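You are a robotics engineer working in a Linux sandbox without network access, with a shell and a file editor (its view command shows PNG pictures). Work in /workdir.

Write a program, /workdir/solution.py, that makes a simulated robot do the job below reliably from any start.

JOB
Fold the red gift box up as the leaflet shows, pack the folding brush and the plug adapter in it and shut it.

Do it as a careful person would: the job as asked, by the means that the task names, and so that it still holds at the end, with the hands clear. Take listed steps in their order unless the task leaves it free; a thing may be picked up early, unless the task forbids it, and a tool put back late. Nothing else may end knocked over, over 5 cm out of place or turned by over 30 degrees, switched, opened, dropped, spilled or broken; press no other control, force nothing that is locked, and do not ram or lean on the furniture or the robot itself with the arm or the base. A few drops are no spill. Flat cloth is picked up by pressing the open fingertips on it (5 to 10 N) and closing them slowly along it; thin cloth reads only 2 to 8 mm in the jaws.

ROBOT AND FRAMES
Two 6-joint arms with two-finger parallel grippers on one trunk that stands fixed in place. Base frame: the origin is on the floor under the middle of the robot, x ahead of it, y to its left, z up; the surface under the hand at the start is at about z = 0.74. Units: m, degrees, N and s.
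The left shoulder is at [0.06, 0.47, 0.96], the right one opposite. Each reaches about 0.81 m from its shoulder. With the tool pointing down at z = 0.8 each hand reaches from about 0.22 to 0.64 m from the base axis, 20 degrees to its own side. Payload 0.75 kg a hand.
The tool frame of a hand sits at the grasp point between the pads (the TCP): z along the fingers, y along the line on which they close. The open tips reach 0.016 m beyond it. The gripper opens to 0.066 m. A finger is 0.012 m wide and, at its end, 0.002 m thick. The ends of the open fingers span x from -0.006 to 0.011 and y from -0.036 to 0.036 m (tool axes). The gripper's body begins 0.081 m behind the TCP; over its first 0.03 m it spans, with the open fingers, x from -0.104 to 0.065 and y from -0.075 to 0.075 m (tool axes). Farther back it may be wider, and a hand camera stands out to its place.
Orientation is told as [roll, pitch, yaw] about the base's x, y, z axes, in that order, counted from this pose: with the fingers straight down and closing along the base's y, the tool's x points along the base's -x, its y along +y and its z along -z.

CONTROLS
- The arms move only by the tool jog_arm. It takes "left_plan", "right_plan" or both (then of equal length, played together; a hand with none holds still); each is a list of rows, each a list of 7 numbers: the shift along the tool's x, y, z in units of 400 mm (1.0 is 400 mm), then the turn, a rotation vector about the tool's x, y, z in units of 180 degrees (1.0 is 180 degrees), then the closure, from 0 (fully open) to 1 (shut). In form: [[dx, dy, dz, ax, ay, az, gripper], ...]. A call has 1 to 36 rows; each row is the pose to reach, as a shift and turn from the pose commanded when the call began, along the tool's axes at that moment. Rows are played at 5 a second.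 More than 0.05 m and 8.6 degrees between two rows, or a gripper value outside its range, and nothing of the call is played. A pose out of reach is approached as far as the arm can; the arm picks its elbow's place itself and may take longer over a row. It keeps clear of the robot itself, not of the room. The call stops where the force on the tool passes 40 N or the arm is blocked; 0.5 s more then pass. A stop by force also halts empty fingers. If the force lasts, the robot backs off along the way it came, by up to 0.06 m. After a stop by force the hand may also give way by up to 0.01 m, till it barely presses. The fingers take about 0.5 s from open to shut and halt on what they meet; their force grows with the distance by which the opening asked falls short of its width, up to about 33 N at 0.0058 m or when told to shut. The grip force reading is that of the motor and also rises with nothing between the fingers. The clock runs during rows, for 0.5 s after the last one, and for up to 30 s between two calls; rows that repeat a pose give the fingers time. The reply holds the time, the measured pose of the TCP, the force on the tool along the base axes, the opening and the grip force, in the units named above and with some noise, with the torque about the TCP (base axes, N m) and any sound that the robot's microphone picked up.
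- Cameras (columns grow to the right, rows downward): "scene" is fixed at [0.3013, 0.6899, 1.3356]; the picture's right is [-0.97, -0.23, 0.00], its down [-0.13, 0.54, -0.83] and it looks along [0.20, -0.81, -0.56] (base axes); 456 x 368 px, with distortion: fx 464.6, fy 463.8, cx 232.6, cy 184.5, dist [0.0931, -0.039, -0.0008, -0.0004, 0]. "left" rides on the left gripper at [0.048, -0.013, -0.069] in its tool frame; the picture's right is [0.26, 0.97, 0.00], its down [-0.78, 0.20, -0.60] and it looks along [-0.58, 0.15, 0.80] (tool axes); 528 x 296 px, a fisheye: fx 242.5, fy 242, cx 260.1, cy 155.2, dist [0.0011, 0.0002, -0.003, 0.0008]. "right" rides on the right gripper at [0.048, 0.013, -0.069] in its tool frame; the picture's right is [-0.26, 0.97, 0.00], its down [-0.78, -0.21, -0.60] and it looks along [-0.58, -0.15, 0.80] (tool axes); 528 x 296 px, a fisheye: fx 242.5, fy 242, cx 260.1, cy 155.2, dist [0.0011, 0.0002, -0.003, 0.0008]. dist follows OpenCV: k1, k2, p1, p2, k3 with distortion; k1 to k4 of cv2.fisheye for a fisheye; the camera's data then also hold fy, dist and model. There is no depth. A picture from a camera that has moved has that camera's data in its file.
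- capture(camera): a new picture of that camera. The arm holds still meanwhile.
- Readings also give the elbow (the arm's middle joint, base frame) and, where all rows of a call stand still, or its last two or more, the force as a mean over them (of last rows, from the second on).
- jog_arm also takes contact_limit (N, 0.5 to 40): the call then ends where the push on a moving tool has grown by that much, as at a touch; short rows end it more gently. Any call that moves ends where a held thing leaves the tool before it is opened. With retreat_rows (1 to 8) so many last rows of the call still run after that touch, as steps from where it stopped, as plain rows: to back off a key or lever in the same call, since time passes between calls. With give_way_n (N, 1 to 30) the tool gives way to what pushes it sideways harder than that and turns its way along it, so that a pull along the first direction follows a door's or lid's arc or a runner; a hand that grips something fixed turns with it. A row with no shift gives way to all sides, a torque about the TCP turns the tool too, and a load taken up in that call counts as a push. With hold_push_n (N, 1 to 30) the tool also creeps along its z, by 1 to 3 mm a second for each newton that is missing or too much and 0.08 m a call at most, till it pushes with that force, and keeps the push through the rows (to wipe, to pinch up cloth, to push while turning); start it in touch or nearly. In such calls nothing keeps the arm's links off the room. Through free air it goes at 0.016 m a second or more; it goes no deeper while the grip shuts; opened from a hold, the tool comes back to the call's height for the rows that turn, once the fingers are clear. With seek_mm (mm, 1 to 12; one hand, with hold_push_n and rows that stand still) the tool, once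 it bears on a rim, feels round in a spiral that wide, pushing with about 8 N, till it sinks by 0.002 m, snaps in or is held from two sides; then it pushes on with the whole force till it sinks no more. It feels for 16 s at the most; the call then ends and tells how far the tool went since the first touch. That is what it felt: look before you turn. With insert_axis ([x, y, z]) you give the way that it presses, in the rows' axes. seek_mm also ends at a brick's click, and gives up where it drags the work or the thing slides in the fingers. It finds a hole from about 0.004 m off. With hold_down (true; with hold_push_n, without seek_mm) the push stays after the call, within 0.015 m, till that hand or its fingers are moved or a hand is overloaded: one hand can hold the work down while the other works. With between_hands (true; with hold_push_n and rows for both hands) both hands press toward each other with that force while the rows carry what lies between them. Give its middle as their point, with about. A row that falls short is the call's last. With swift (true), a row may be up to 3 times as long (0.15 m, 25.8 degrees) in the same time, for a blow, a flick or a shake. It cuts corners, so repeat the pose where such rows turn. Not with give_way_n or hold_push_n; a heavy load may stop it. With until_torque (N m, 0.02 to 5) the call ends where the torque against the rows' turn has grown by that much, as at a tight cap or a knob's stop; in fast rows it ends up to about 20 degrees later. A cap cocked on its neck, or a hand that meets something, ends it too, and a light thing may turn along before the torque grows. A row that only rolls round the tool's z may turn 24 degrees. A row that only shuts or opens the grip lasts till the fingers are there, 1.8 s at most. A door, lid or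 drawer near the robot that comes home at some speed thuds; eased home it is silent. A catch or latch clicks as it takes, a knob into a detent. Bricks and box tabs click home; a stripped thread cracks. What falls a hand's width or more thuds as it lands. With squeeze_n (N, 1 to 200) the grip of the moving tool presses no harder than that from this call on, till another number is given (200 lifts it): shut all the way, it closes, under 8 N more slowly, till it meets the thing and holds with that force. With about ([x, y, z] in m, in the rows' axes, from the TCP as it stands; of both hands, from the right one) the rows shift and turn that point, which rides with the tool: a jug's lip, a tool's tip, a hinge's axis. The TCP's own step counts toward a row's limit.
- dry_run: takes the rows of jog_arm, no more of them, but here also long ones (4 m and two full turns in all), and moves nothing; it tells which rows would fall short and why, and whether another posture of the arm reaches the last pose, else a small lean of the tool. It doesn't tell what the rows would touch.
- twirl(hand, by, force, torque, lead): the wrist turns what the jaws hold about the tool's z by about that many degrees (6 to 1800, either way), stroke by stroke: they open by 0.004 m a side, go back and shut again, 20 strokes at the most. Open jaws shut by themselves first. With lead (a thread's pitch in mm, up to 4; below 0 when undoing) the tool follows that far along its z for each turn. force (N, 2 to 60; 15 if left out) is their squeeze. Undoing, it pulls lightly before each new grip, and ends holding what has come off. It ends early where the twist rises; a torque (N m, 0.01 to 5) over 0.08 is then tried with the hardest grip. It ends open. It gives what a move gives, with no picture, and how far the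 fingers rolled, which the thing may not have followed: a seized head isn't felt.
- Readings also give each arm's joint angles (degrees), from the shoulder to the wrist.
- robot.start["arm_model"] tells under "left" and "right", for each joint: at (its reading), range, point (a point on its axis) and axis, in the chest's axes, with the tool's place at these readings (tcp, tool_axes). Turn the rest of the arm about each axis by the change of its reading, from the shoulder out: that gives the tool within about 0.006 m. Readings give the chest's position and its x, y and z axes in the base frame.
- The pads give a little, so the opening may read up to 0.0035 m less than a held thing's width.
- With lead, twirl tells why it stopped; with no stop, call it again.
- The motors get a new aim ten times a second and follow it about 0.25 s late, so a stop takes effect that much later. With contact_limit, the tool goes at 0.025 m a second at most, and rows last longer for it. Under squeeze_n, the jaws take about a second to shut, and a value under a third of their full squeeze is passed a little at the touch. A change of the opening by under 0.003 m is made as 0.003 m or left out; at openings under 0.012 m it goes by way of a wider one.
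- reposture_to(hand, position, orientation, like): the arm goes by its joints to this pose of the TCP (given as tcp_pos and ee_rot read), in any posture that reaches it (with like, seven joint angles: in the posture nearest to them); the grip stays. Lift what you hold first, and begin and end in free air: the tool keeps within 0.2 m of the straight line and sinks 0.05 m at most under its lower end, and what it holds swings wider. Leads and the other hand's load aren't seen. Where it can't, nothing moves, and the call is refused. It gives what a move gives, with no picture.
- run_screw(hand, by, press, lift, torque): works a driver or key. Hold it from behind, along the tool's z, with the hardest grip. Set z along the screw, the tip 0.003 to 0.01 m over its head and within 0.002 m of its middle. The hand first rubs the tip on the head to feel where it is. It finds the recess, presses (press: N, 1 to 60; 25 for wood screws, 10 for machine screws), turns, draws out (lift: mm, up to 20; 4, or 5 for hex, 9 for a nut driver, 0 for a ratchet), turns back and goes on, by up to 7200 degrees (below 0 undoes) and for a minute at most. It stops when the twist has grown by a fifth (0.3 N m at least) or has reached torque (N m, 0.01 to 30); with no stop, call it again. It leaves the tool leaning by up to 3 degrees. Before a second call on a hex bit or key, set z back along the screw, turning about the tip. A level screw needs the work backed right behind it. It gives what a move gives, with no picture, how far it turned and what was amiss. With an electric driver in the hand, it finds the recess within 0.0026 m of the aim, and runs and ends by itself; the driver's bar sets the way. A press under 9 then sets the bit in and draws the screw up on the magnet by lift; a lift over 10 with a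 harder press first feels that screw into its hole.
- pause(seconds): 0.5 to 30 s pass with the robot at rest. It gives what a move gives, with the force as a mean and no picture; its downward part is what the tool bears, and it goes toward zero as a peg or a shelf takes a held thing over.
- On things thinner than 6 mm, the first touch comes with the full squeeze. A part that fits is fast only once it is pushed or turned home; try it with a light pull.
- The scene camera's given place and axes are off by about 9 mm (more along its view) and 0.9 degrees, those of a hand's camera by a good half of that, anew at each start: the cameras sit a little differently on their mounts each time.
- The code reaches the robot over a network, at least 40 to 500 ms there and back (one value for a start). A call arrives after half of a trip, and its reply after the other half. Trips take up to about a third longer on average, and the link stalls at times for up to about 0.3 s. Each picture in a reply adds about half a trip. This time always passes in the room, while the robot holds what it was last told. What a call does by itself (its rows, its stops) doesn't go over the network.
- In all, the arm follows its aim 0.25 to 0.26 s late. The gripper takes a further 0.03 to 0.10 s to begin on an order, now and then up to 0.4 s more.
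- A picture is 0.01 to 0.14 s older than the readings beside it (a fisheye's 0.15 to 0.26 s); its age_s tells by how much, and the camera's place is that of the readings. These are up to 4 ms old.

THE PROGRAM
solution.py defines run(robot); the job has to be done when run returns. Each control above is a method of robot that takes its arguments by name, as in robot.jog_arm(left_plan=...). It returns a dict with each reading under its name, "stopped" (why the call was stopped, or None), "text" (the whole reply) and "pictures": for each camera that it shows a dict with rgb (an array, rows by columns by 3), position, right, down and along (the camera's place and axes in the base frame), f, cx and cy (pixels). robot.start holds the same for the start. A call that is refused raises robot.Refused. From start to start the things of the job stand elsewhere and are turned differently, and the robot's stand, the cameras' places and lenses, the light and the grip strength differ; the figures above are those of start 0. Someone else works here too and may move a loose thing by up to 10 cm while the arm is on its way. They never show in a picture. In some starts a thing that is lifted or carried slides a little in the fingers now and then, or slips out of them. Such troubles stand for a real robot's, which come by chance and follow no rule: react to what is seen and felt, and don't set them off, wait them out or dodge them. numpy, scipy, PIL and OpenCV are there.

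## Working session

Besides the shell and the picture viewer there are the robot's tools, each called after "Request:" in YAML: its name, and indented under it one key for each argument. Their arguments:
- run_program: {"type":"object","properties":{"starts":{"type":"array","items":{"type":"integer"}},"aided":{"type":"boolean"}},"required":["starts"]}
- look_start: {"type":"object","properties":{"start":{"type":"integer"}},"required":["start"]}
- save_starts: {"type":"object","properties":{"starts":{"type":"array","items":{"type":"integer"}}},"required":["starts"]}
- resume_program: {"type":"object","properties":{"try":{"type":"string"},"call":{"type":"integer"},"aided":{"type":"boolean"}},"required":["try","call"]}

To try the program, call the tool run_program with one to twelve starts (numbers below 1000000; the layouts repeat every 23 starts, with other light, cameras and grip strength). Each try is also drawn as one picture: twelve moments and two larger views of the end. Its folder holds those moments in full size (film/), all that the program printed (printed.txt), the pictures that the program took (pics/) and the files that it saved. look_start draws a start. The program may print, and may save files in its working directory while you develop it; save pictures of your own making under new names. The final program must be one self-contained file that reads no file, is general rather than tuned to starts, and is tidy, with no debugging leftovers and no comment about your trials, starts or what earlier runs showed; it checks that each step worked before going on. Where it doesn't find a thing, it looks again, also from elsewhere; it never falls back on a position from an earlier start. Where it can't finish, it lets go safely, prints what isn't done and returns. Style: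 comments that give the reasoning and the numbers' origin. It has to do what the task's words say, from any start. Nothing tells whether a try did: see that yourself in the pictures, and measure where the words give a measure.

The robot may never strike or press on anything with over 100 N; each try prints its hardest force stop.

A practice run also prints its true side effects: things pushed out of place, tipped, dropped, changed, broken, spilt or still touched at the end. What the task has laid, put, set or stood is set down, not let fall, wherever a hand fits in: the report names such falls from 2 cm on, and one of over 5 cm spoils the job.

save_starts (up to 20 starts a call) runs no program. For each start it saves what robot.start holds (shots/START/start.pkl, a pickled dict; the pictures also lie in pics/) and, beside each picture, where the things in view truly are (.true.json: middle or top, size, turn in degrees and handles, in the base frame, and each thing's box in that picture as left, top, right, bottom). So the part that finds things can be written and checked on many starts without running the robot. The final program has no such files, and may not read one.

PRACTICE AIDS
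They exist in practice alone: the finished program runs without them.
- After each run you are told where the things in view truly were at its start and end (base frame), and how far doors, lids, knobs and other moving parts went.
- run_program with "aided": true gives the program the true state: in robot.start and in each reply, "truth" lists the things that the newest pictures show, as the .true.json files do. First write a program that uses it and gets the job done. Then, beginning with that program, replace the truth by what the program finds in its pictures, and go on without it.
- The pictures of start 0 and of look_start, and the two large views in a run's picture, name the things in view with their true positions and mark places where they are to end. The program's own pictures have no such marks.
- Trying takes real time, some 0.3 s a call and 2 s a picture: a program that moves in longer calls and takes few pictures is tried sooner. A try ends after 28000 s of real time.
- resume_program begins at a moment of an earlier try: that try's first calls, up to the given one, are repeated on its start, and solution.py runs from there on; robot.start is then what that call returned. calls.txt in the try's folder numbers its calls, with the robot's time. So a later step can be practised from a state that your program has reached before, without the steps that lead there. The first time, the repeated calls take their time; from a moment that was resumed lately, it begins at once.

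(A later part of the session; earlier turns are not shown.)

```bash
cd /workdir && ls && wc -l src/* && cat mk.sh && cat src/geo.py src/shape.py src/arm.py
```

```text
cal1.pkl
cal5.pkl
cal6.pkl
dev.py
devlib.py
devrun.py
exp.py
exp2.py
exp3.py
exp_wings.py
explib.py
fake.py
full.py
lib.py
mk.sh
mont.py
old
old2
pics
resume.pkl
runs
shots
solution.py
src
start0
t.py
t2.py
t3.py
v
  253 src/arm.py
  222 src/bench.py
   94 src/box.py
   71 src/calibrate.py
  244 src/fold.py
  122 src/geo.py
  109 src/items.py
   34 src/main.py
  183 src/pack.py
   70 src/room.py
   53 src/shape.py
  150 src/shut.py
  254 src/station.py
  218 src/vision.py
 2077 total
cd /workdir; FILES=""; for f in geo shape arm box vision calibrate room items bench station fold pack shut main; do [ -f src/$f.py ] && FILES="$FILES src/$f.py"; done
cat $FILES > full.py
cat full.py devrun.py "$@" > devlib.py
python3 -c "import ast;ast.parse(open('devlib.py').read())"
cat > solution.py <<'F'
import sys,shutil
sys.path.insert(0,'/workdir'); sys.dont_write_bytecode=True
shutil.copy('/workdir/devlib.py','devlib_used.py')
import devlib
def run(robot): devlib.run(robot)
F
from collections import namedtuple
from itertools import islice, product

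import cv2
import numpy as np
from scipy.optimize import least_squares
from scipy.spatial.transform import Rotation

# ---------------------------------------------------------------- geometry
# Poses are 4x4 matrices in metres; most helpers also take stacks of them.

X, Y, Z = np.eye(3)
TABLE = 0.74


def mm(*values):
    return np.array(values, float) / 1000


def unit(v):
    return np.asarray(v, float) / np.linalg.norm(v, axis=-1, keepdims=True)


def pose(R=np.eye(3), p=(0, 0, 0)):
    R, p = np.asarray(R, float), np.asarray(p, float)
    T = np.zeros(np.broadcast_shapes(R.shape[:-2], p.shape[:-1]) + (4, 4))
    T[..., :3, :3], T[..., :3, 3], T[..., 3, 3] = R, p, 1
    return T


def rotation(v):
    return cv2.Rodrigues(np.asarray(v, float))[0]


def rotvec(R):
    return Rotation.from_matrix(R).as_rotvec()


def about(axis, radians):
    """Turn about coordinate axis 0, 1 or 2."""
    c, s = np.cos(radians), np.sin(radians)
    i, j = (axis + 1) % 3, (axis + 2) % 3
    T = np.zeros(np.shape(c) + (4, 4))
    T[..., axis, axis] = T[..., 3, 3] = 1
    T[..., i, i], T[..., j, j], T[..., j, i], T[..., i, j] = c, c, s, -s
    return T


def turn(axis, degrees):
    return about(axis, np.radians(degrees))


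def move(*millimetres):
    return pose(p=np.stack(np.broadcast_arrays(*millimetres), -1) / 1000)


def twist(v):
    return pose(rotation(v[:3]), v[3:6])


def inv(T):
    Rt = np.swapaxes(T[..., :3, :3], -1, -2)
    return pose(Rt, -(Rt @ T[..., :3, 3:])[..., 0])


def apply(T, points):
    points = np.asarray(points, float)
    moved = points @ np.swapaxes(T[..., :3, :3], -1, -2)
    return moved + (T[..., None, :3, 3] if points.ndim > 1 else T[..., :3, 3])


def between(A, B, t):
    R = A[:3, :3] @ rotation(t * rotvec(A[:3, :3].T @ B[:3, :3]))
    return pose(R, A[:3, 3] + t * (B[:3, 3] - A[:3, 3]))


def apart(A, B):
    """Distance (m) and angle (degrees) between two poses."""
    cos = (np.sum(A[:3, :3] * B[:3, :3]) - 1) / 2
    return np.linalg.norm(B[:3, 3] - A[:3, 3]), np.degrees(np.arccos(np.clip(cos, -1, 1)))


def polyline(poses, step, degrees):
    """The poses, with straight pieces filled in between them."""
    out = [poses[0]]
    for A, B in zip(poses, poses[1:]):
        d, a = apart(A, B)
        n = int(max(1, np.ceil(d / step), np.ceil(a / degrees)))
        out += [between(A, B, k / n) for k in range(1, n + 1)]
    return np.array(out)


def wrap(degrees):
    return (degrees + 180) % 360 - 180


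def camera_pose(pic):
    u, _, vt = np.linalg.svd(np.array([pic["right"], pic["down"], pic["along"]], float).T)
    return pose(u @ vt, pic["position"])


def project(pic, points):
    """Pixels of points given in the camera's frame."""
    k = pic["dist"]
    x, y, z = np.moveaxis(np.asarray(points, float), -1, 0)
    if pic["model"] == "fisheye":
        r = np.hypot(x, y) + 1e-12
        t = np.minimum(np.arctan2(r, z), 1.7)
        d = t * np.polyval([k[3], k[2], k[1], k[0], 1], t * t) / r
        u, v = x * d, y * d
    else:
        x, y = x / np.maximum(z, 1e-3), y / np.maximum(z, 1e-3)
        r2 = np.minimum(x * x + y * y, 1.5)
        d = np.polyval([k[4], k[1], k[0], 1], r2)
        u = x * d + 2 * k[2] * x * y + k[3] * (r2 + 2 * x * x)
        v = y * d + k[2] * (r2 + 2 * y * y) + 2 * k[3] * x * y
    return np.stack([pic["f"] * u + pic["cx"], pic["fy"] * v + pic["cy"]], -1)


def sample(image, uv):
    uv = uv.astype(np.float32)
    return cv2.remap(image, uv[..., 0], uv[..., 1], cv2.INTER_LINEAR, borderMode=cv2.BORDER_REPLICATE)


# ---------------------------------------------------------- the hand's shape
# In the tool frame, in mm, from the robot's data and its outline in the scene camera.
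# The fingers are pyramids that end at z = 16. The blocks (lowest and highest corner) are
# the rail, the motor and the two camera brackets.

BLOCKS = np.array([[(-32, -76, -100), (30, 76, -71)], [(-40, -28, -230), (28, 28, -100)],
                   [(-115, -24, -135), (-40, 24, -95)], [(30, -24, -92), (62, 24, -70)]], float)
FINGERTIP = move(-3, 0, -16)      # from the middle of the fingers' ends to the TCP
STAND = 0.18, 0.845               # the robot keeps its hands out of x and z both below these


def lattice(low, high, step):
    """Points (m) on the edges of a block (mm)."""
    ticks = [np.linspace(a, b, int(np.ceil((b - a) / step)) + 1) for a, b in zip(low, high)]
    grid = np.stack(np.meshgrid(*ticks), -1).reshape(-1, 3)
    return grid[((grid == low) | (grid == high)).sum(1) >= 2] / 1000


BLOCK_POINTS = [lattice(*block, 20) for block in BLOCKS]
LINK_POINTS = lattice((-35, -35, 0), (35, 35, 300), 35)


def hand_parts(gap):
    """Points that span the two fingers and the blocks."""
    back = np.array([0, 22, 44, 66, 87.0])
    w = np.minimum(back, 66)
    finger = np.vstack([np.c_[3 - 0.05 * w + side * (6 + 0.33 * w), gap / 2 + outer * (2 + 0.38 * w), 16 - back]
                        for side in (1, -1) for outer in (0, 1)]) / 1000
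    return [finger, finger * (1, -1, 1), *BLOCK_POINTS]


def hand_points(gap):
    return np.vstack(hand_parts(gap))


def block(a, b, c):
    """Distance from a block, given how far a point lies outside of it along each axis."""
    outside = np.sqrt(np.maximum(a, 0) ** 2 + np.maximum(b, 0) ** 2 + np.maximum(c, 0) ** 2)
    return outside + np.minimum(np.maximum(np.maximum(a, b), c), 0)


def hand_distance(T, gap, points):
    """Least distance (mm, below 0 inside) of the points from the hand, for each of its poses."""
    x, y, z = np.moveaxis(apply(inv(T), points).astype(np.float32) * 1000, -1, 0)
    w, y = np.clip(16 - z, 0, 66), np.abs(y)
    out = y - np.asarray(gap)[..., None] / 2
    d = block(0.95 * (np.abs(x - 3 + 0.05 * w) - 6 - 0.33 * w), np.maximum(-out, 0.93 * (out - 2 - 0.38 * w)),
              np.maximum(z - 16, -71 - z))
    for (x0, _, z0), (x1, y1, z1) in BLOCKS:
        d = np.minimum(d, block(np.maximum(x0 - x, x - x1), y - y1, np.maximum(z0 - z, z - z1)))
    return d.min(-1, initial=999)


# -------------------------------------------------------------------- arms

class Trouble(Exception):
    """A step did not go as planned."""


DOWN = turn(1, 180)
LINKS = 0.3059, 0.3, 0.2          # upper arm, forearm, wrist to TCP (arm_model)
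KINK = np.radians(11.31)          # the upper arm's bend: its angle less the shoulder's reading
LIMITS = np.radians([[-175, -92.7, -9.3, -175, -105, -175], [175, 81.3, 166.7, 175, 126, 175]])
STIFFNESS = np.degrees([0.9, 4.6, 4.0, 0.6, 0.65, 0.18])  # N m / rad, from pressing on the table
JOINTS = [0, 1, 3, 4, 5, 6]       # of the seven readings; the third never moves


class Arm:
    """Kinematics and servo model of one arm.

    `err` holds what the readings don't know: the base's turn and shift (6), the joints'
    zero errors (6) and the camera's mount (6). Poses that include it are called true.
    """

    def __init__(self, hand, start):
        self.hand = hand
        self.mirror = np.array([-1, 1, 1, -1, 1, -1]) if hand == "left" else np.ones(6)
        self.kink = np.array([0, KINK, -KINK, 0, 0, 0])
        self.shoulder = np.add(start["arm_model"][hand]["point"][1], start["chest position"])
        self.err = np.zeros(18)
        self.update(start)
        self.mount = inv(self.read) @ camera_pose(start["pictures"][hand])
        self.command = self.read      # the pose last commanded
        self.aim = self.q             # the joints that command is to give
        self.sense = np.zeros(6)      # the way each joint last moved
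        self.closure = 0.0
        self.load = None              # the held item's middle in the tool frame, and its half sizes (mm)
        self.busy = False             # at work, and not to be sent out of the way

    def update(self, reply):
        R = Rotation.from_euler("xyz", reply[self.hand + "_ee_rot"], degrees=True).as_matrix()
        self.read = pose(R, reply[self.hand + "_tcp_pos"]) @ DOWN
        q = np.radians(reply[self.hand + "_joint angles"])[JOINTS] * self.mirror + self.kink
        self.q = self.refine(q, self.read)
        self.gap = 1000 * reply[self.hand + "_finger_gap"]
        self.force = np.array(reply.get(self.hand + "_mean force", reply[self.hand + "_force"]))

    def chain(self, q, err):
        """Frames after each joint, and the tool's."""
        q = np.asarray(q) + err[6:12]
        T, frames = pose(p=self.shoulder) @ twist(err), []
        for i, (axis, length) in enumerate(zip((2, 1, 1, 2, 1, 2), (0, 0, LINKS[0], LINKS[1], 0, 0))):
            T = T @ pose(p=length * Z) @ about(axis, q[..., i])
            frames.append(T)
        return frames + [T @ pose(p=LINKS[2] * Z)]

    def fk(self, q, err=None):
        return self.chain(q, self.err if err is None else err)[-1]

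    def nominal(self, q):
        return self.fk(q, np.zeros(18))

    def axes(self, q):
        """Origins and axes of the joints, and the tool's pose."""
        frames = self.chain(q, np.zeros(18))
        axes = [T[:3, k] for T, k in zip(frames, (2, 1, 1, 2, 1, 2))]
        return np.array(frames)[:6, :3, 3], np.array(axes), frames[-1]

    def refine(self, q, read):
        """The joint readings are rounded to 0.1 degrees; the pose reading is finer."""
        at, axes, T = self.axes(q)
        J = np.vstack([np.cross(axes, T[:3, 3] - at).T, 0.1 * axes.T])
        e = np.r_[read[:3, 3] - T[:3, 3], 0.1 * rotvec(read[:3, :3] @ T[:3, :3].T)]
        return q + np.linalg.solve(J.T @ J + 1e-4 * np.eye(6), J.T @ e)

    def ik(self, T):
        """Joints for true poses, elbow up and wrist not flipped; NaN where out of reach."""
        T = inv(pose(p=self.shoulder) @ twist(self.err)) @ T
        x, y, z = np.moveaxis(T[..., :3, 3] - LINKS[2] * T[..., :3, 2], -1, 0)
        a, b = LINKS[:2]
        cos = (x * x + y * y + z * z - a * a - b * b) / (2 * a * b)
        bend = np.arccos(np.where(np.abs(cos) < 1, cos, np.nan))
        waist = np.arctan2(y, x)
        lift = np.arctan2(np.hypot(x, y), z) - np.arctan2(b * np.sin(bend), a + b * np.cos(bend))
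        M = about(1, -lift - bend) @ about(2, -waist) @ T
        wrist = [np.arctan2(M[..., 1, 2], M[..., 0, 2]), np.arccos(np.clip(M[..., 2, 2], -1, 1)),
                 np.arctan2(M[..., 2, 1], -M[..., 2, 0])]
        return np.stack([waist, lift, bend] + wrist, -1) - self.err[6:12]

    def slack(self, q):
        """Degrees left along a joint path (last but one axis) to a limit or a singular posture."""
        room = np.degrees(np.minimum(q - LIMITS[0], LIMITS[1] - q))
        room[..., 1] *= 2         # a degree at the shoulder is worth more than one at the wrist
        room[..., 2] = np.minimum(room[..., 2], np.degrees(q[..., 2]) - 15)
        room[..., 4] = np.minimum(room[..., 4], np.degrees(q[..., 4]) - 8)
        jump = np.abs(np.diff(q, axis=-2)).max((-1, -2), initial=0) > 2.2
        return np.where(jump, -99, np.nan_to_num(room, nan=-99).min((-1, -2)))

    @property
    def now(self):
        return self.fk(self.q)

    @property
    def goal(self):
        return self.fk(self.aim)

    @property
    def empty(self):
        return self.gap < 66 * (1 - self.closure) + 1.5

    def heading(self, points):
        """The direction (degrees) from the shoulder to points."""
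        x, y, _ = np.moveaxis(points - self.shoulder, -1, 0)
        return np.degrees(np.arctan2(y, x))

    def camera(self, q, err=None):
        err = self.err if err is None else err
        return self.fk(q, err) @ self.mount @ twist(err[12:])

    def parts(self, q, gap):
        """Points that span the hand's parts, the forearm and the upper arm."""
        frames = self.chain(q, self.err)
        return [apply(frames[-1], p) for p in hand_parts(gap)] + [apply(frames[i], LINK_POINTS) for i in (2, 1)]

    def off_stand(self, q, gap):
        """Distance (mm) of the hand from the limit at the robot's stand, which goes by the readings."""
        hand = apply(self.nominal(q), hand_points(gap))
        return 1000 * np.maximum(hand[..., 0] - STAND[0], hand[..., 2] - STAND[1]).min(-1)

    def clearance(self, q, gap, points):
        """Least distance (mm) of hand, load and forearm from the points and the stand, for each posture."""
        frames = self.chain(q, self.err)
        p = apply(inv(frames[2]), points)
        p[..., 2] -= np.clip(p[..., 2], 0, LINKS[1])
        forearm = 1000 * np.linalg.norm(p, axis=-1).min(-1, initial=1) - 45
        # The stand's limit has its own margin, so it weighs less than real things.
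        stand = self.off_stand(q, gap)
        stand = np.where(stand > 0, 10 + 3 * stand, stand)
        distances = [hand_distance(frames[-1], gap, points), forearm, stand]
        if self.load:
            outside = 1000 * np.abs(apply(inv(frames[-1] @ self.load[0]), points)) - self.load[1]
            distances.append(block(*np.moveaxis(outside, -1, 0)).min(-1))
        return np.min(distances, 0)

    def lead(self, q, push):
        """The command that brings the soft joints to q and has them push with that force (N).

        Each joint sags under the links' weight and trails its command by a friction band;
        masses and bands were fitted to free moves.
        """
        at, axes, T = self.axes(q)
        weight = np.zeros(6)
        for mass, centre, n in ((0.8, (at[1] + at[2]) / 2, 2), (0.75, (at[2] + at[4]) / 2, 4),
                                (0.75, apply(T, mm(-15, 0, -120)), 6), (0.1, apply(T, mm(0, 0, -148)), 5)):
            weight[:n] += np.sum(axes[:n] * np.cross(centre - at[:n], -9.81 * mass * Z), 1)
        sag = np.radians([0, 0.158, 0.18, 0.65, 0.45, 0]) * weight
        band = np.radians([0.26, 0.13 + 0.08 * abs(weight[1]), 0.45, 0.12, 0.09, 0.22])
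        self.sense = np.clip(self.sense + (q - self.aim) / np.radians(0.08), -1, 1)
        self.aim = q
        return q - sag + self.sense * band + np.cross(axes, T[:3, 3] - at) @ push / STIFFNESS


def closure_for(gap):
    return float(np.clip(1 - gap / 66, 0, 1))


class Body:
    """Plays paths of true poses on the robot and takes pictures."""

    def __init__(self, robot):
        self.robot = robot
        self.arms = [Arm(hand, robot.start) for hand in ("left", "right")]
        self.reply = robot.start

    def call(self, control, **arguments):
        try:
            reply = getattr(self.robot, control)(**arguments)
        except self.robot.Refused as refusal:
            raise Trouble(f"{control} was refused: {refusal}")
        if "left_tcp_pos" in reply:
            self.reply = reply
            for arm in self.arms:
                arm.update(reply)
        return reply

    def sync(self, arm, q):
        """Go to joints q close by. Rows are relative to the last command; this makes it known exactly."""
        q = arm.lead(q, np.zeros(3))
        T = arm.nominal(q)
        like = np.zeros(7)
        like[JOINTS] = np.degrees((q - arm.kink) * arm.mirror)
        angles = Rotation.from_matrix((T @ DOWN)[:3, :3]).as_euler("xyz", degrees=True)
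        self.call("reposture_to", hand=arm.hand, position=T[:3, 3].tolist(), orientation=angles.tolist(),
                  like=like.tolist())
        arm.command = T

    def play(self, arm, joints, gap=None, push=0.0, hold=0, **options):
        self.together([(arm, joints, gap, push)], hold, **options)

    def together(self, tracks, hold=0, **options):
        """Play equally long tracks (arm, joints, gaps in mm, push in N: downward or a vector)."""
        arms, paths = [track[0] for track in tracks], []
        for arm, joints, gap, push in tracks:
            gaps = np.broadcast_to(66 * (1 - arm.closure) if gap is None else gap, len(joints))
            push = -push * Z if np.isscalar(push) else push
            paths.append([(arm.nominal(arm.lead(q, push)), closure_for(g)) for q, g in zip(joints, gaps)])
        rows, last = [], [arm.command for arm in arms]
        for goals in zip(*paths):
            n = max(len(polyline([A, B], 0.048, 8.3)) - 1 for A, (B, _) in zip(last, goals))
            rows += [[(between(A, B, k / n), c) for A, (B, c) in zip(last, goals)] for k in range(1, n + 1)]
            last = [B for B, _ in goals]
        rows += rows[-1:] * hold
        for i in range(0, len(rows), 36):
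            plans = {arm.hand + "_plan": [] for arm in arms}
            for row in rows[i:i + 36]:
                for arm, (T, closure) in zip(arms, row):
                    D = inv(arm.command) @ T
                    plans[arm.hand + "_plan"].append([*D[:3, 3] / 0.4, *rotvec(D[:3, :3]) / np.pi, closure])
            reply = self.call("jog_arm", **{k: np.array(v).tolist() for k, v in plans.items()}, **options)
            stopped = reply["stopped"]
            for arm, (T, closure) in zip(arms, row):
                arm.command, arm.closure = T, closure
                if stopped:
                    arm.command, arm.aim = arm.read, arm.q
            if stopped:
                raise Trouble(f"the arm was stopped: {reply['stopped']}")

    def go(self, arm, *poses, step=0.015, degrees=5, **how):
        """Follow straight pieces through true poses."""
        joints = arm.ik(polyline([arm.goal, *poses], step, degrees))
        if arm.slack(joints) < -4:
            raise Trouble(f"the {arm.hand} arm cannot follow its path")
        self.play(arm, joints[1:], **how)

    def swing(self, arm, *postures, **how):
        """Go through postures along straight lines in joint space."""
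        corners = [arm.aim, *postures]
        dense = np.vstack([np.linspace(a, b, int(np.abs(b - a).max() / 0.015) + 2) for a, b in zip(corners, postures)])
        poses, keep = arm.fk(dense), [0]
        for i in range(1, len(dense)):
            d, a = apart(poses[keep[-1]], poses[i])
            if d > 0.03 or a > 6.5:
                keep.append(i)
        self.play(arm, np.vstack([dense[keep[1:]], postures[-1]]), **how)

    def wait(self, seconds):
        self.call("pause", seconds=seconds)

    def picture(self, arm=None):
        name = arm.hand if arm else "scene"
        pic = dict(self.call("capture", camera=name)["pictures"][name], arm=arm)
        if arm:
            pic.update(q=arm.refine(arm.q, camera_pose(pic) @ inv(arm.mount)), gap=arm.gap)
        return pic
```

```bash
cd /workdir && cat src/box.py src/bench.py
```

```text
# ----------------------------------------------------------------- the box
# The box's frame has its origin on the table under the middle of the base and +y toward
# the lid. Sizes are in mm, measured on pictures of the flat blank.

CARD = 3.0
Panel = namedtuple("Panel", "parent heading distance corners")


def blank_panels():
    """Each panel hangs on a crease that lies `distance` from the origin, toward `heading`."""
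    def whole(*half):
        return np.array(half + tuple((-x, y) for x, y in half[::-1]), float)

    panels = {
        "base": Panel(None, 0, 0, whole((91.5, -66.5), (91.5, 66.5))),
        "front": Panel("base", -90, 66.5, whole((92, -123.5), (92, -66.5))),
        "rim": Panel("front", -90, 123.5, whole((88.8, -130.5), (89, -123.5))),
        "inner": Panel("rim", -90, 130.5, whole((33, -187), (34.5, -190), (65, -190), (66.5, -187),
                                                (86.5, -187), (88.8, -130.5))),
        "back": Panel("base", 90, 66.5, whole((92, 66.5), (92, 123.8))),
        "lid": Panel("back", 90, 123.8, whole((88, 123.8), (88, 246.6))),
        "flap": Panel("lid", 90, 246.6, whole((82, 246.6), (70.5, 295))),
    }
    side = np.array([(91.5, -63.2), (148.5, -63.2), (148.5, 63.2), (91.5, 63.2)])
    ear = np.array([(94.5, 63.2), (146.5, 63.2), (146.5, 104.3), (137, 122.5), (94.5, 122.5)])
    wing = np.array([(87, 128.3), (96, 130), (107, 137), (117, 148), (127, 163), (137, 182), (137, 221.5),
                     (87, 239.8)])
    for name, k, heading in (("right", 1, 0), ("left", -1, 180)):
        panels[f"{name}_side"] = Panel("base", heading, 91.5, side * (k, 1))
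        panels[f"{name}_front_ear"] = Panel(f"{name}_side", -90, 63.2, ear * (k, -1))
        panels[f"{name}_back_ear"] = Panel(f"{name}_side", 90, 63.2, ear * (k, 1))
        panels[f"{name}_wing"] = Panel("lid", heading, 87, wing * (k, 1))
    return panels


PANELS = blank_panels()
SIDES, EARS, WINGS = ([name for name in PANELS if name.endswith(kind)] for kind in ("side", "ear", "wing"))
CREASES = {name: turn(2, p.heading) @ move(p.distance, 0, CARD / 2) for name, p in PANELS.items()}


def border(corners, step):
    """Points along a polygon, with the direction in which it goes on from each."""
    points, ways = [], []
    for a, b in zip(corners, np.roll(corners, -1, 0)):
        n = int(np.ceil(np.linalg.norm(b - a) / step))
        points += list(np.linspace(a, b, n, endpoint=False))
        ways += [unit(b - a)] * n
    return np.array(points), np.array(ways)


def face(corners, step=12):
    """Points (m) all over a panel, in the middle of the card."""
    ticks = [np.arange(a + step / 2, b - step / 3, step) for a, b in zip(corners.min(0), corners.max(0))]
    grid = np.stack(np.meshgrid(*ticks), -1).reshape(-1, 2)
    inside = [cv2.pointPolygonTest(corners.astype(np.float32), p.tolist(), False) > 0 for p in grid]
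    flat = np.vstack([border(corners, 8)[0], grid[np.array(inside, bool)]])
    return np.c_[flat, np.full(len(flat), CARD / 2)] / 1000


FACES = {name: face(panel.corners) for name, panel in PANELS.items()}


class Box(dict):
    """The box's place (x, y in mm, yaw) and the angles of its creases; arrays give stacks of poses."""

    def __missing__(self, name):
        return 0.0

    def but(self, **changes):
        return Box(self, **changes)

    @property
    def pose(self):
        return move(self["x"], self["y"], 1000 * TABLE) @ turn(2, self["yaw"])

    def frames(self):
        """For each panel the motion that takes it from the flat blank to its place in the box's frame."""
        frames = {"base": np.eye(4)}
        for name, panel in list(PANELS.items())[1:]:
            frames[name] = frames[panel.parent] @ CREASES[name] @ turn(1, -self[name]) @ inv(CREASES[name])
        return frames

    def point(self, name, *flat):
        return apply(self.frames()[name], mm(*flat))

    def hinge(self, name):
        """Frame on the parent's inner face at a crease: x out across it, y along it, z up."""
        return self.frames()[PANELS[name].parent] @ CREASES[name] @ move(0, 0, CARD / 2)

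    def points(self, names=PANELS):
        frames = self.frames()
        return np.vstack([apply(frames[name], FACES[name]) for name in names] + [np.zeros((0, 3))])


# --------------------------------------------------------------- the bench

class Bench(Body):
    """The robot, with what it knows of the box and the room."""

    def __init__(self, robot):
        super().__init__(robot)
        self.box = None
        self.loose = []           # creases that were bent since the last look
        self.items = {}           # poses by name of those seen on the table
        self.packed = {}          # the same, in the box's frame, of those that lie well in it
        self.edge = -1.0          # y of the table's right edge
        # Until the table has been surveyed, anything on its far half may be 0.1 m high.
        self.standing = standing_points(0.1 * (CELLS[..., 0] > 0.55))

    def other(self, arm):
        return self.arms[1 - self.arms.index(arm)]

    def scenery(self):
        """Points on what lies and stands around the box."""
        return np.vstack([self.standing] + [item_points(item, self.items[item.name])
                                            for item in ITEMS if item.name in self.items])

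    def things(self, arm):
        """Points on all that this arm must not hit."""
        other = self.other(arm)
        card = [apply(self.box.pose, self.box.points())] if self.box else []
        return np.vstack(card + [self.scenery()] + other.parts(other.q, other.gap))

    def route(self, arm, goal, gap):
        """A way through free air: out in a straight line, across by the joints, in in a straight line."""
        things = self.things(arm)

        def exits(T, gap):
            for back, up in ((0, 0), (0, 50), (50, 0), (50, 50), (0, 110), (90, 0), (60, 110), (0, 170)):
                end = move(0, 0, up) @ T @ move(0, 0, -back)
                q = arm.ik(polyline([T, end], 0.015, 5))
                if arm.slack(q[1:]) > -2:
                    room = arm.clearance(q, gap, things)
                    if room.min() > min(room[0], 8) - 1.5:
                        yield back + up, end, q[-1]

        ways = product(exits(arm.goal, arm.gap), list(exits(goal, gap)), (0, 70, 150))
        best = 8, None
        for (out, start, q0), (back, _, q1), rise in sorted(ways, key=lambda w: w[0][0] + w[1][0] + w[2]):
            middle = arm.ik(move(0, 0, rise) @ arm.fk((q0 + q1) / 2))
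            q = np.vstack([np.linspace(q0, middle, 14), np.linspace(middle, q1, 14)])
            if not arm.slack(q) > -2:
                continue
            lowest = 1000 * (apply(arm.fk(q), hand_points(gap))[..., 2].min() - TABLE)
            room = min(arm.clearance(q, max(gap, arm.gap), things).min(), lowest + 10)
            if room > best[0]:
                best = room, ([start] if out else [], [middle, q1] if rise else [q1], [goal] if back else [])
            if room > 25:
                break
        return best[1]

    def reach(self, arm, goal, gap=None):
        """Bring the hand to a true pose, clear of everything."""
        gap = arm.gap if gap is None else gap
        way = self.route(arm, goal, gap)
        if not way and not self.other(arm).busy and not arm.busy:
            arm.busy = True
            try:
                self.park(self.other(arm))
            finally:
                arm.busy = False
            way = self.route(arm, goal, gap)
        if not way:
            raise Trouble(f"the {arm.hand} arm has no free way")
        out, across, back = way
        if out:
            self.go(arm, *out)
        self.swing(arm, *across, gap=gap)
        self.sync(arm, arm.aim)
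        if back:
            self.go(arm, *back, hold=1)

    # ---- looking

    def view(self, arm=None):
        pic = self.picture(arm)
        camera = arm.camera(pic["q"]) if arm else camera_pose(pic)
        return View(pic, camera, [part for arm in self.arms for part in arm.parts(arm.q, arm.gap)])

    def aim_camera(self, arm, target, distance=340, slope=40, veer=0):
        """Put the hand's camera that far (mm) from the target, looking down on it from its own side."""
        things, gap = self.things(arm), 66 if arm.empty else arm.gap
        changes = product((0, 50, 100, 160), (0, -12, 12, -24), (0, -20, 20, -40, 40))
        for farther, steeper, aside in sorted(changes, key=lambda c: c[0] / 3 + abs(c[1]) + abs(c[2]) * 0.7):
            # The clear part of the picture lies about 21 degrees off the fingers' axis.
            T = (pose(p=target) @ turn(2, arm.heading(target) + veer + aside) @ turn(1, -slope - steeper)
                 @ move(0, 0, distance + farther) @ turn(1, 21) @ DOWN @ move(-48, 0, 69))
            q = arm.ik(T)[None]
            if arm.slack(q) > 5 and arm.clearance(q, gap, things)[0] > 40:
                if apart(T, arm.goal)[0] > 0.03 or apart(T, arm.goal)[1] > 8 or gap > arm.gap + 5:
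                    self.reach(arm, T, gap)
                return
        raise Trouble(f"the {arm.hand} hand has no place to look from")

    def overview(self, veer=0):
        """Both hands stand back and look at the box."""
        points = apply(self.box.pose, self.box.points())
        target = (points.min(0) + points.max(0)) / 2
        for arm in sorted(self.arms, key=lambda arm: np.linalg.norm(arm.goal[:3, 3] - target)):
            self.aim_camera(arm, target, veer=veer * np.sign(arm.shoulder[1]))
        return [self.view(arm) for arm in self.arms]

    def park(self, arm):
        """Out of the other arm's way."""
        side = np.sign(arm.shoulder[1])
        self.reach(arm, move(350, 380 * side, 1020) @ turn(2, -30 * side) @ DOWN)

    def expect(self, **angles):
        """Take it that creases now stand at these angles, until the next look."""
        self.box = self.box.but(**angles)
        self.loose += [name for name in angles if name not in self.loose]

    def look(self):
        """See where the box is and how its loose creases stand; if that fails, from other sides too."""
        for veer in (0, -30, 25):
            views = self.overview(veer)
            box = see_box(views, self.box, self.loose)
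            if mismatch(views, box) > 0.04:
                bent = [name for name in PANELS if self.box[name]]
                again = see_box(views, search_box(views, self.box, 140, 48)[0], bent)
                box = min(box, again, key=lambda box: mismatch(views, box))
            if mismatch(views, box) < 0.08:
                self.box, self.loose = box, []
                return
        raise Trouble("the box does not look as it should")

    def glance(self, arm):
        """A last look from just over the work: it takes out what is left of this arm's errors."""
        views = [self.view(arm)]
        box = see_box(views, self.box, shift=3)
        if mismatch(views, box) > 0.1 or apart(box.pose, self.box.pose)[0] > 0.012:
            raise Trouble("the box is not where it was")
        self.box = box

    def find_blank(self, veer):
        """Search the scene picture and, if that isn't enough, the hands' pictures from more and more places."""
        def search(views):
            return search_box(views, Box(x=380, y=-80, yaw=0), 300, 180)

        views = [self.view()]
        for y in (None, 0, -200, 200):
            if y is not None:
                for arm in self.arms:
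                    self.aim_camera(arm, mm(380, y, 740), distance=400)
                views += [self.view(arm) for arm in self.arms] + [self.view()]
            box, share = search(views)
            if share > 0.35:
                self.box = box
                self.box, share = search(views + self.overview(veer))
                if share > 0.45:
                    return
        raise Trouble("the flat box was not found")

    def calibrate(self):
        """Find the blank and the arms' errors; anew if the blank was moved meanwhile."""
        for arm in self.arms:
            self.sync(arm, arm.q)
        for attempt, veer in enumerate((0, -30, 25, 0)):
            self.find_blank(veer)
            sights, views = {arm: [] for arm in self.arms}, []

            def note(view):
                sight = sight_of(view, self.box)
                views.append(view)
                if sight:
                    sights[view.pic["arm"]].append(sight)
                    self.box, good = fit_errors(sights, self.box)
                    return good

            for view in self.overview():
                note(view)
            for arm in self.arms:
                self.park(self.other(arm))
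                pic = views[self.arms.index(arm)].pic
                for q in telling_postures(arm, pic, self.box, self.things(arm), 10, attempt):
                    if self.route(arm, arm.fk(q), 66):
                        self.reach(arm, arm.fk(q), 66)
                        note(self.view(arm))
            last = self.overview()
            good = [note(view) for view in last][-1]
            for view in views:
                view.camera = view.pic["arm"].camera(view.pic["q"])
            before, after = (see_box(pair, self.box) for pair in (views[:2], last))
            shift, angle = apart(before.pose, after.pose)
            if good and min(good) >= 9 and shift < 0.003 and angle < 1:
                return views
        raise Trouble("the arms could not be calibrated")

    def sweep(self, x):
        """Pictures of a strip across the table, x mm ahead."""
        views = []
        for arm in self.arms:
            side = np.sign(arm.shoulder[1])
            for y in (-190, -40, 110, 260):
                self.aim_camera(arm, mm(x, side * y, 740), distance=310, slope=35)
                views.append(self.view(arm))
        return views

    def note_item(self, item, views, allowed=True):
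        """Search the table, short of the leaflets at its far edge. Tells whether the item was found."""
        x, y, _ = np.moveaxis(CELLS, -1, 0)
        allowed = allowed & (x > 0.15) & (x < 0.73) & (y > self.edge) & (distance_map(self.standing) > 12)
        T, score = find_item(item, views, allowed)
        if score > 0.38:
            self.items[item.name] = T
        return score > 0.38

    def survey(self, views):
        """Learn where the table ends and what is on it."""
        views = views[-2:] + self.sweep(580)
        self.edge = table_edge(views, self.box)
        self.standing = standing_points(neighbour_heights(views))
        for item in ITEMS:
            self.note_item(item, views)
```

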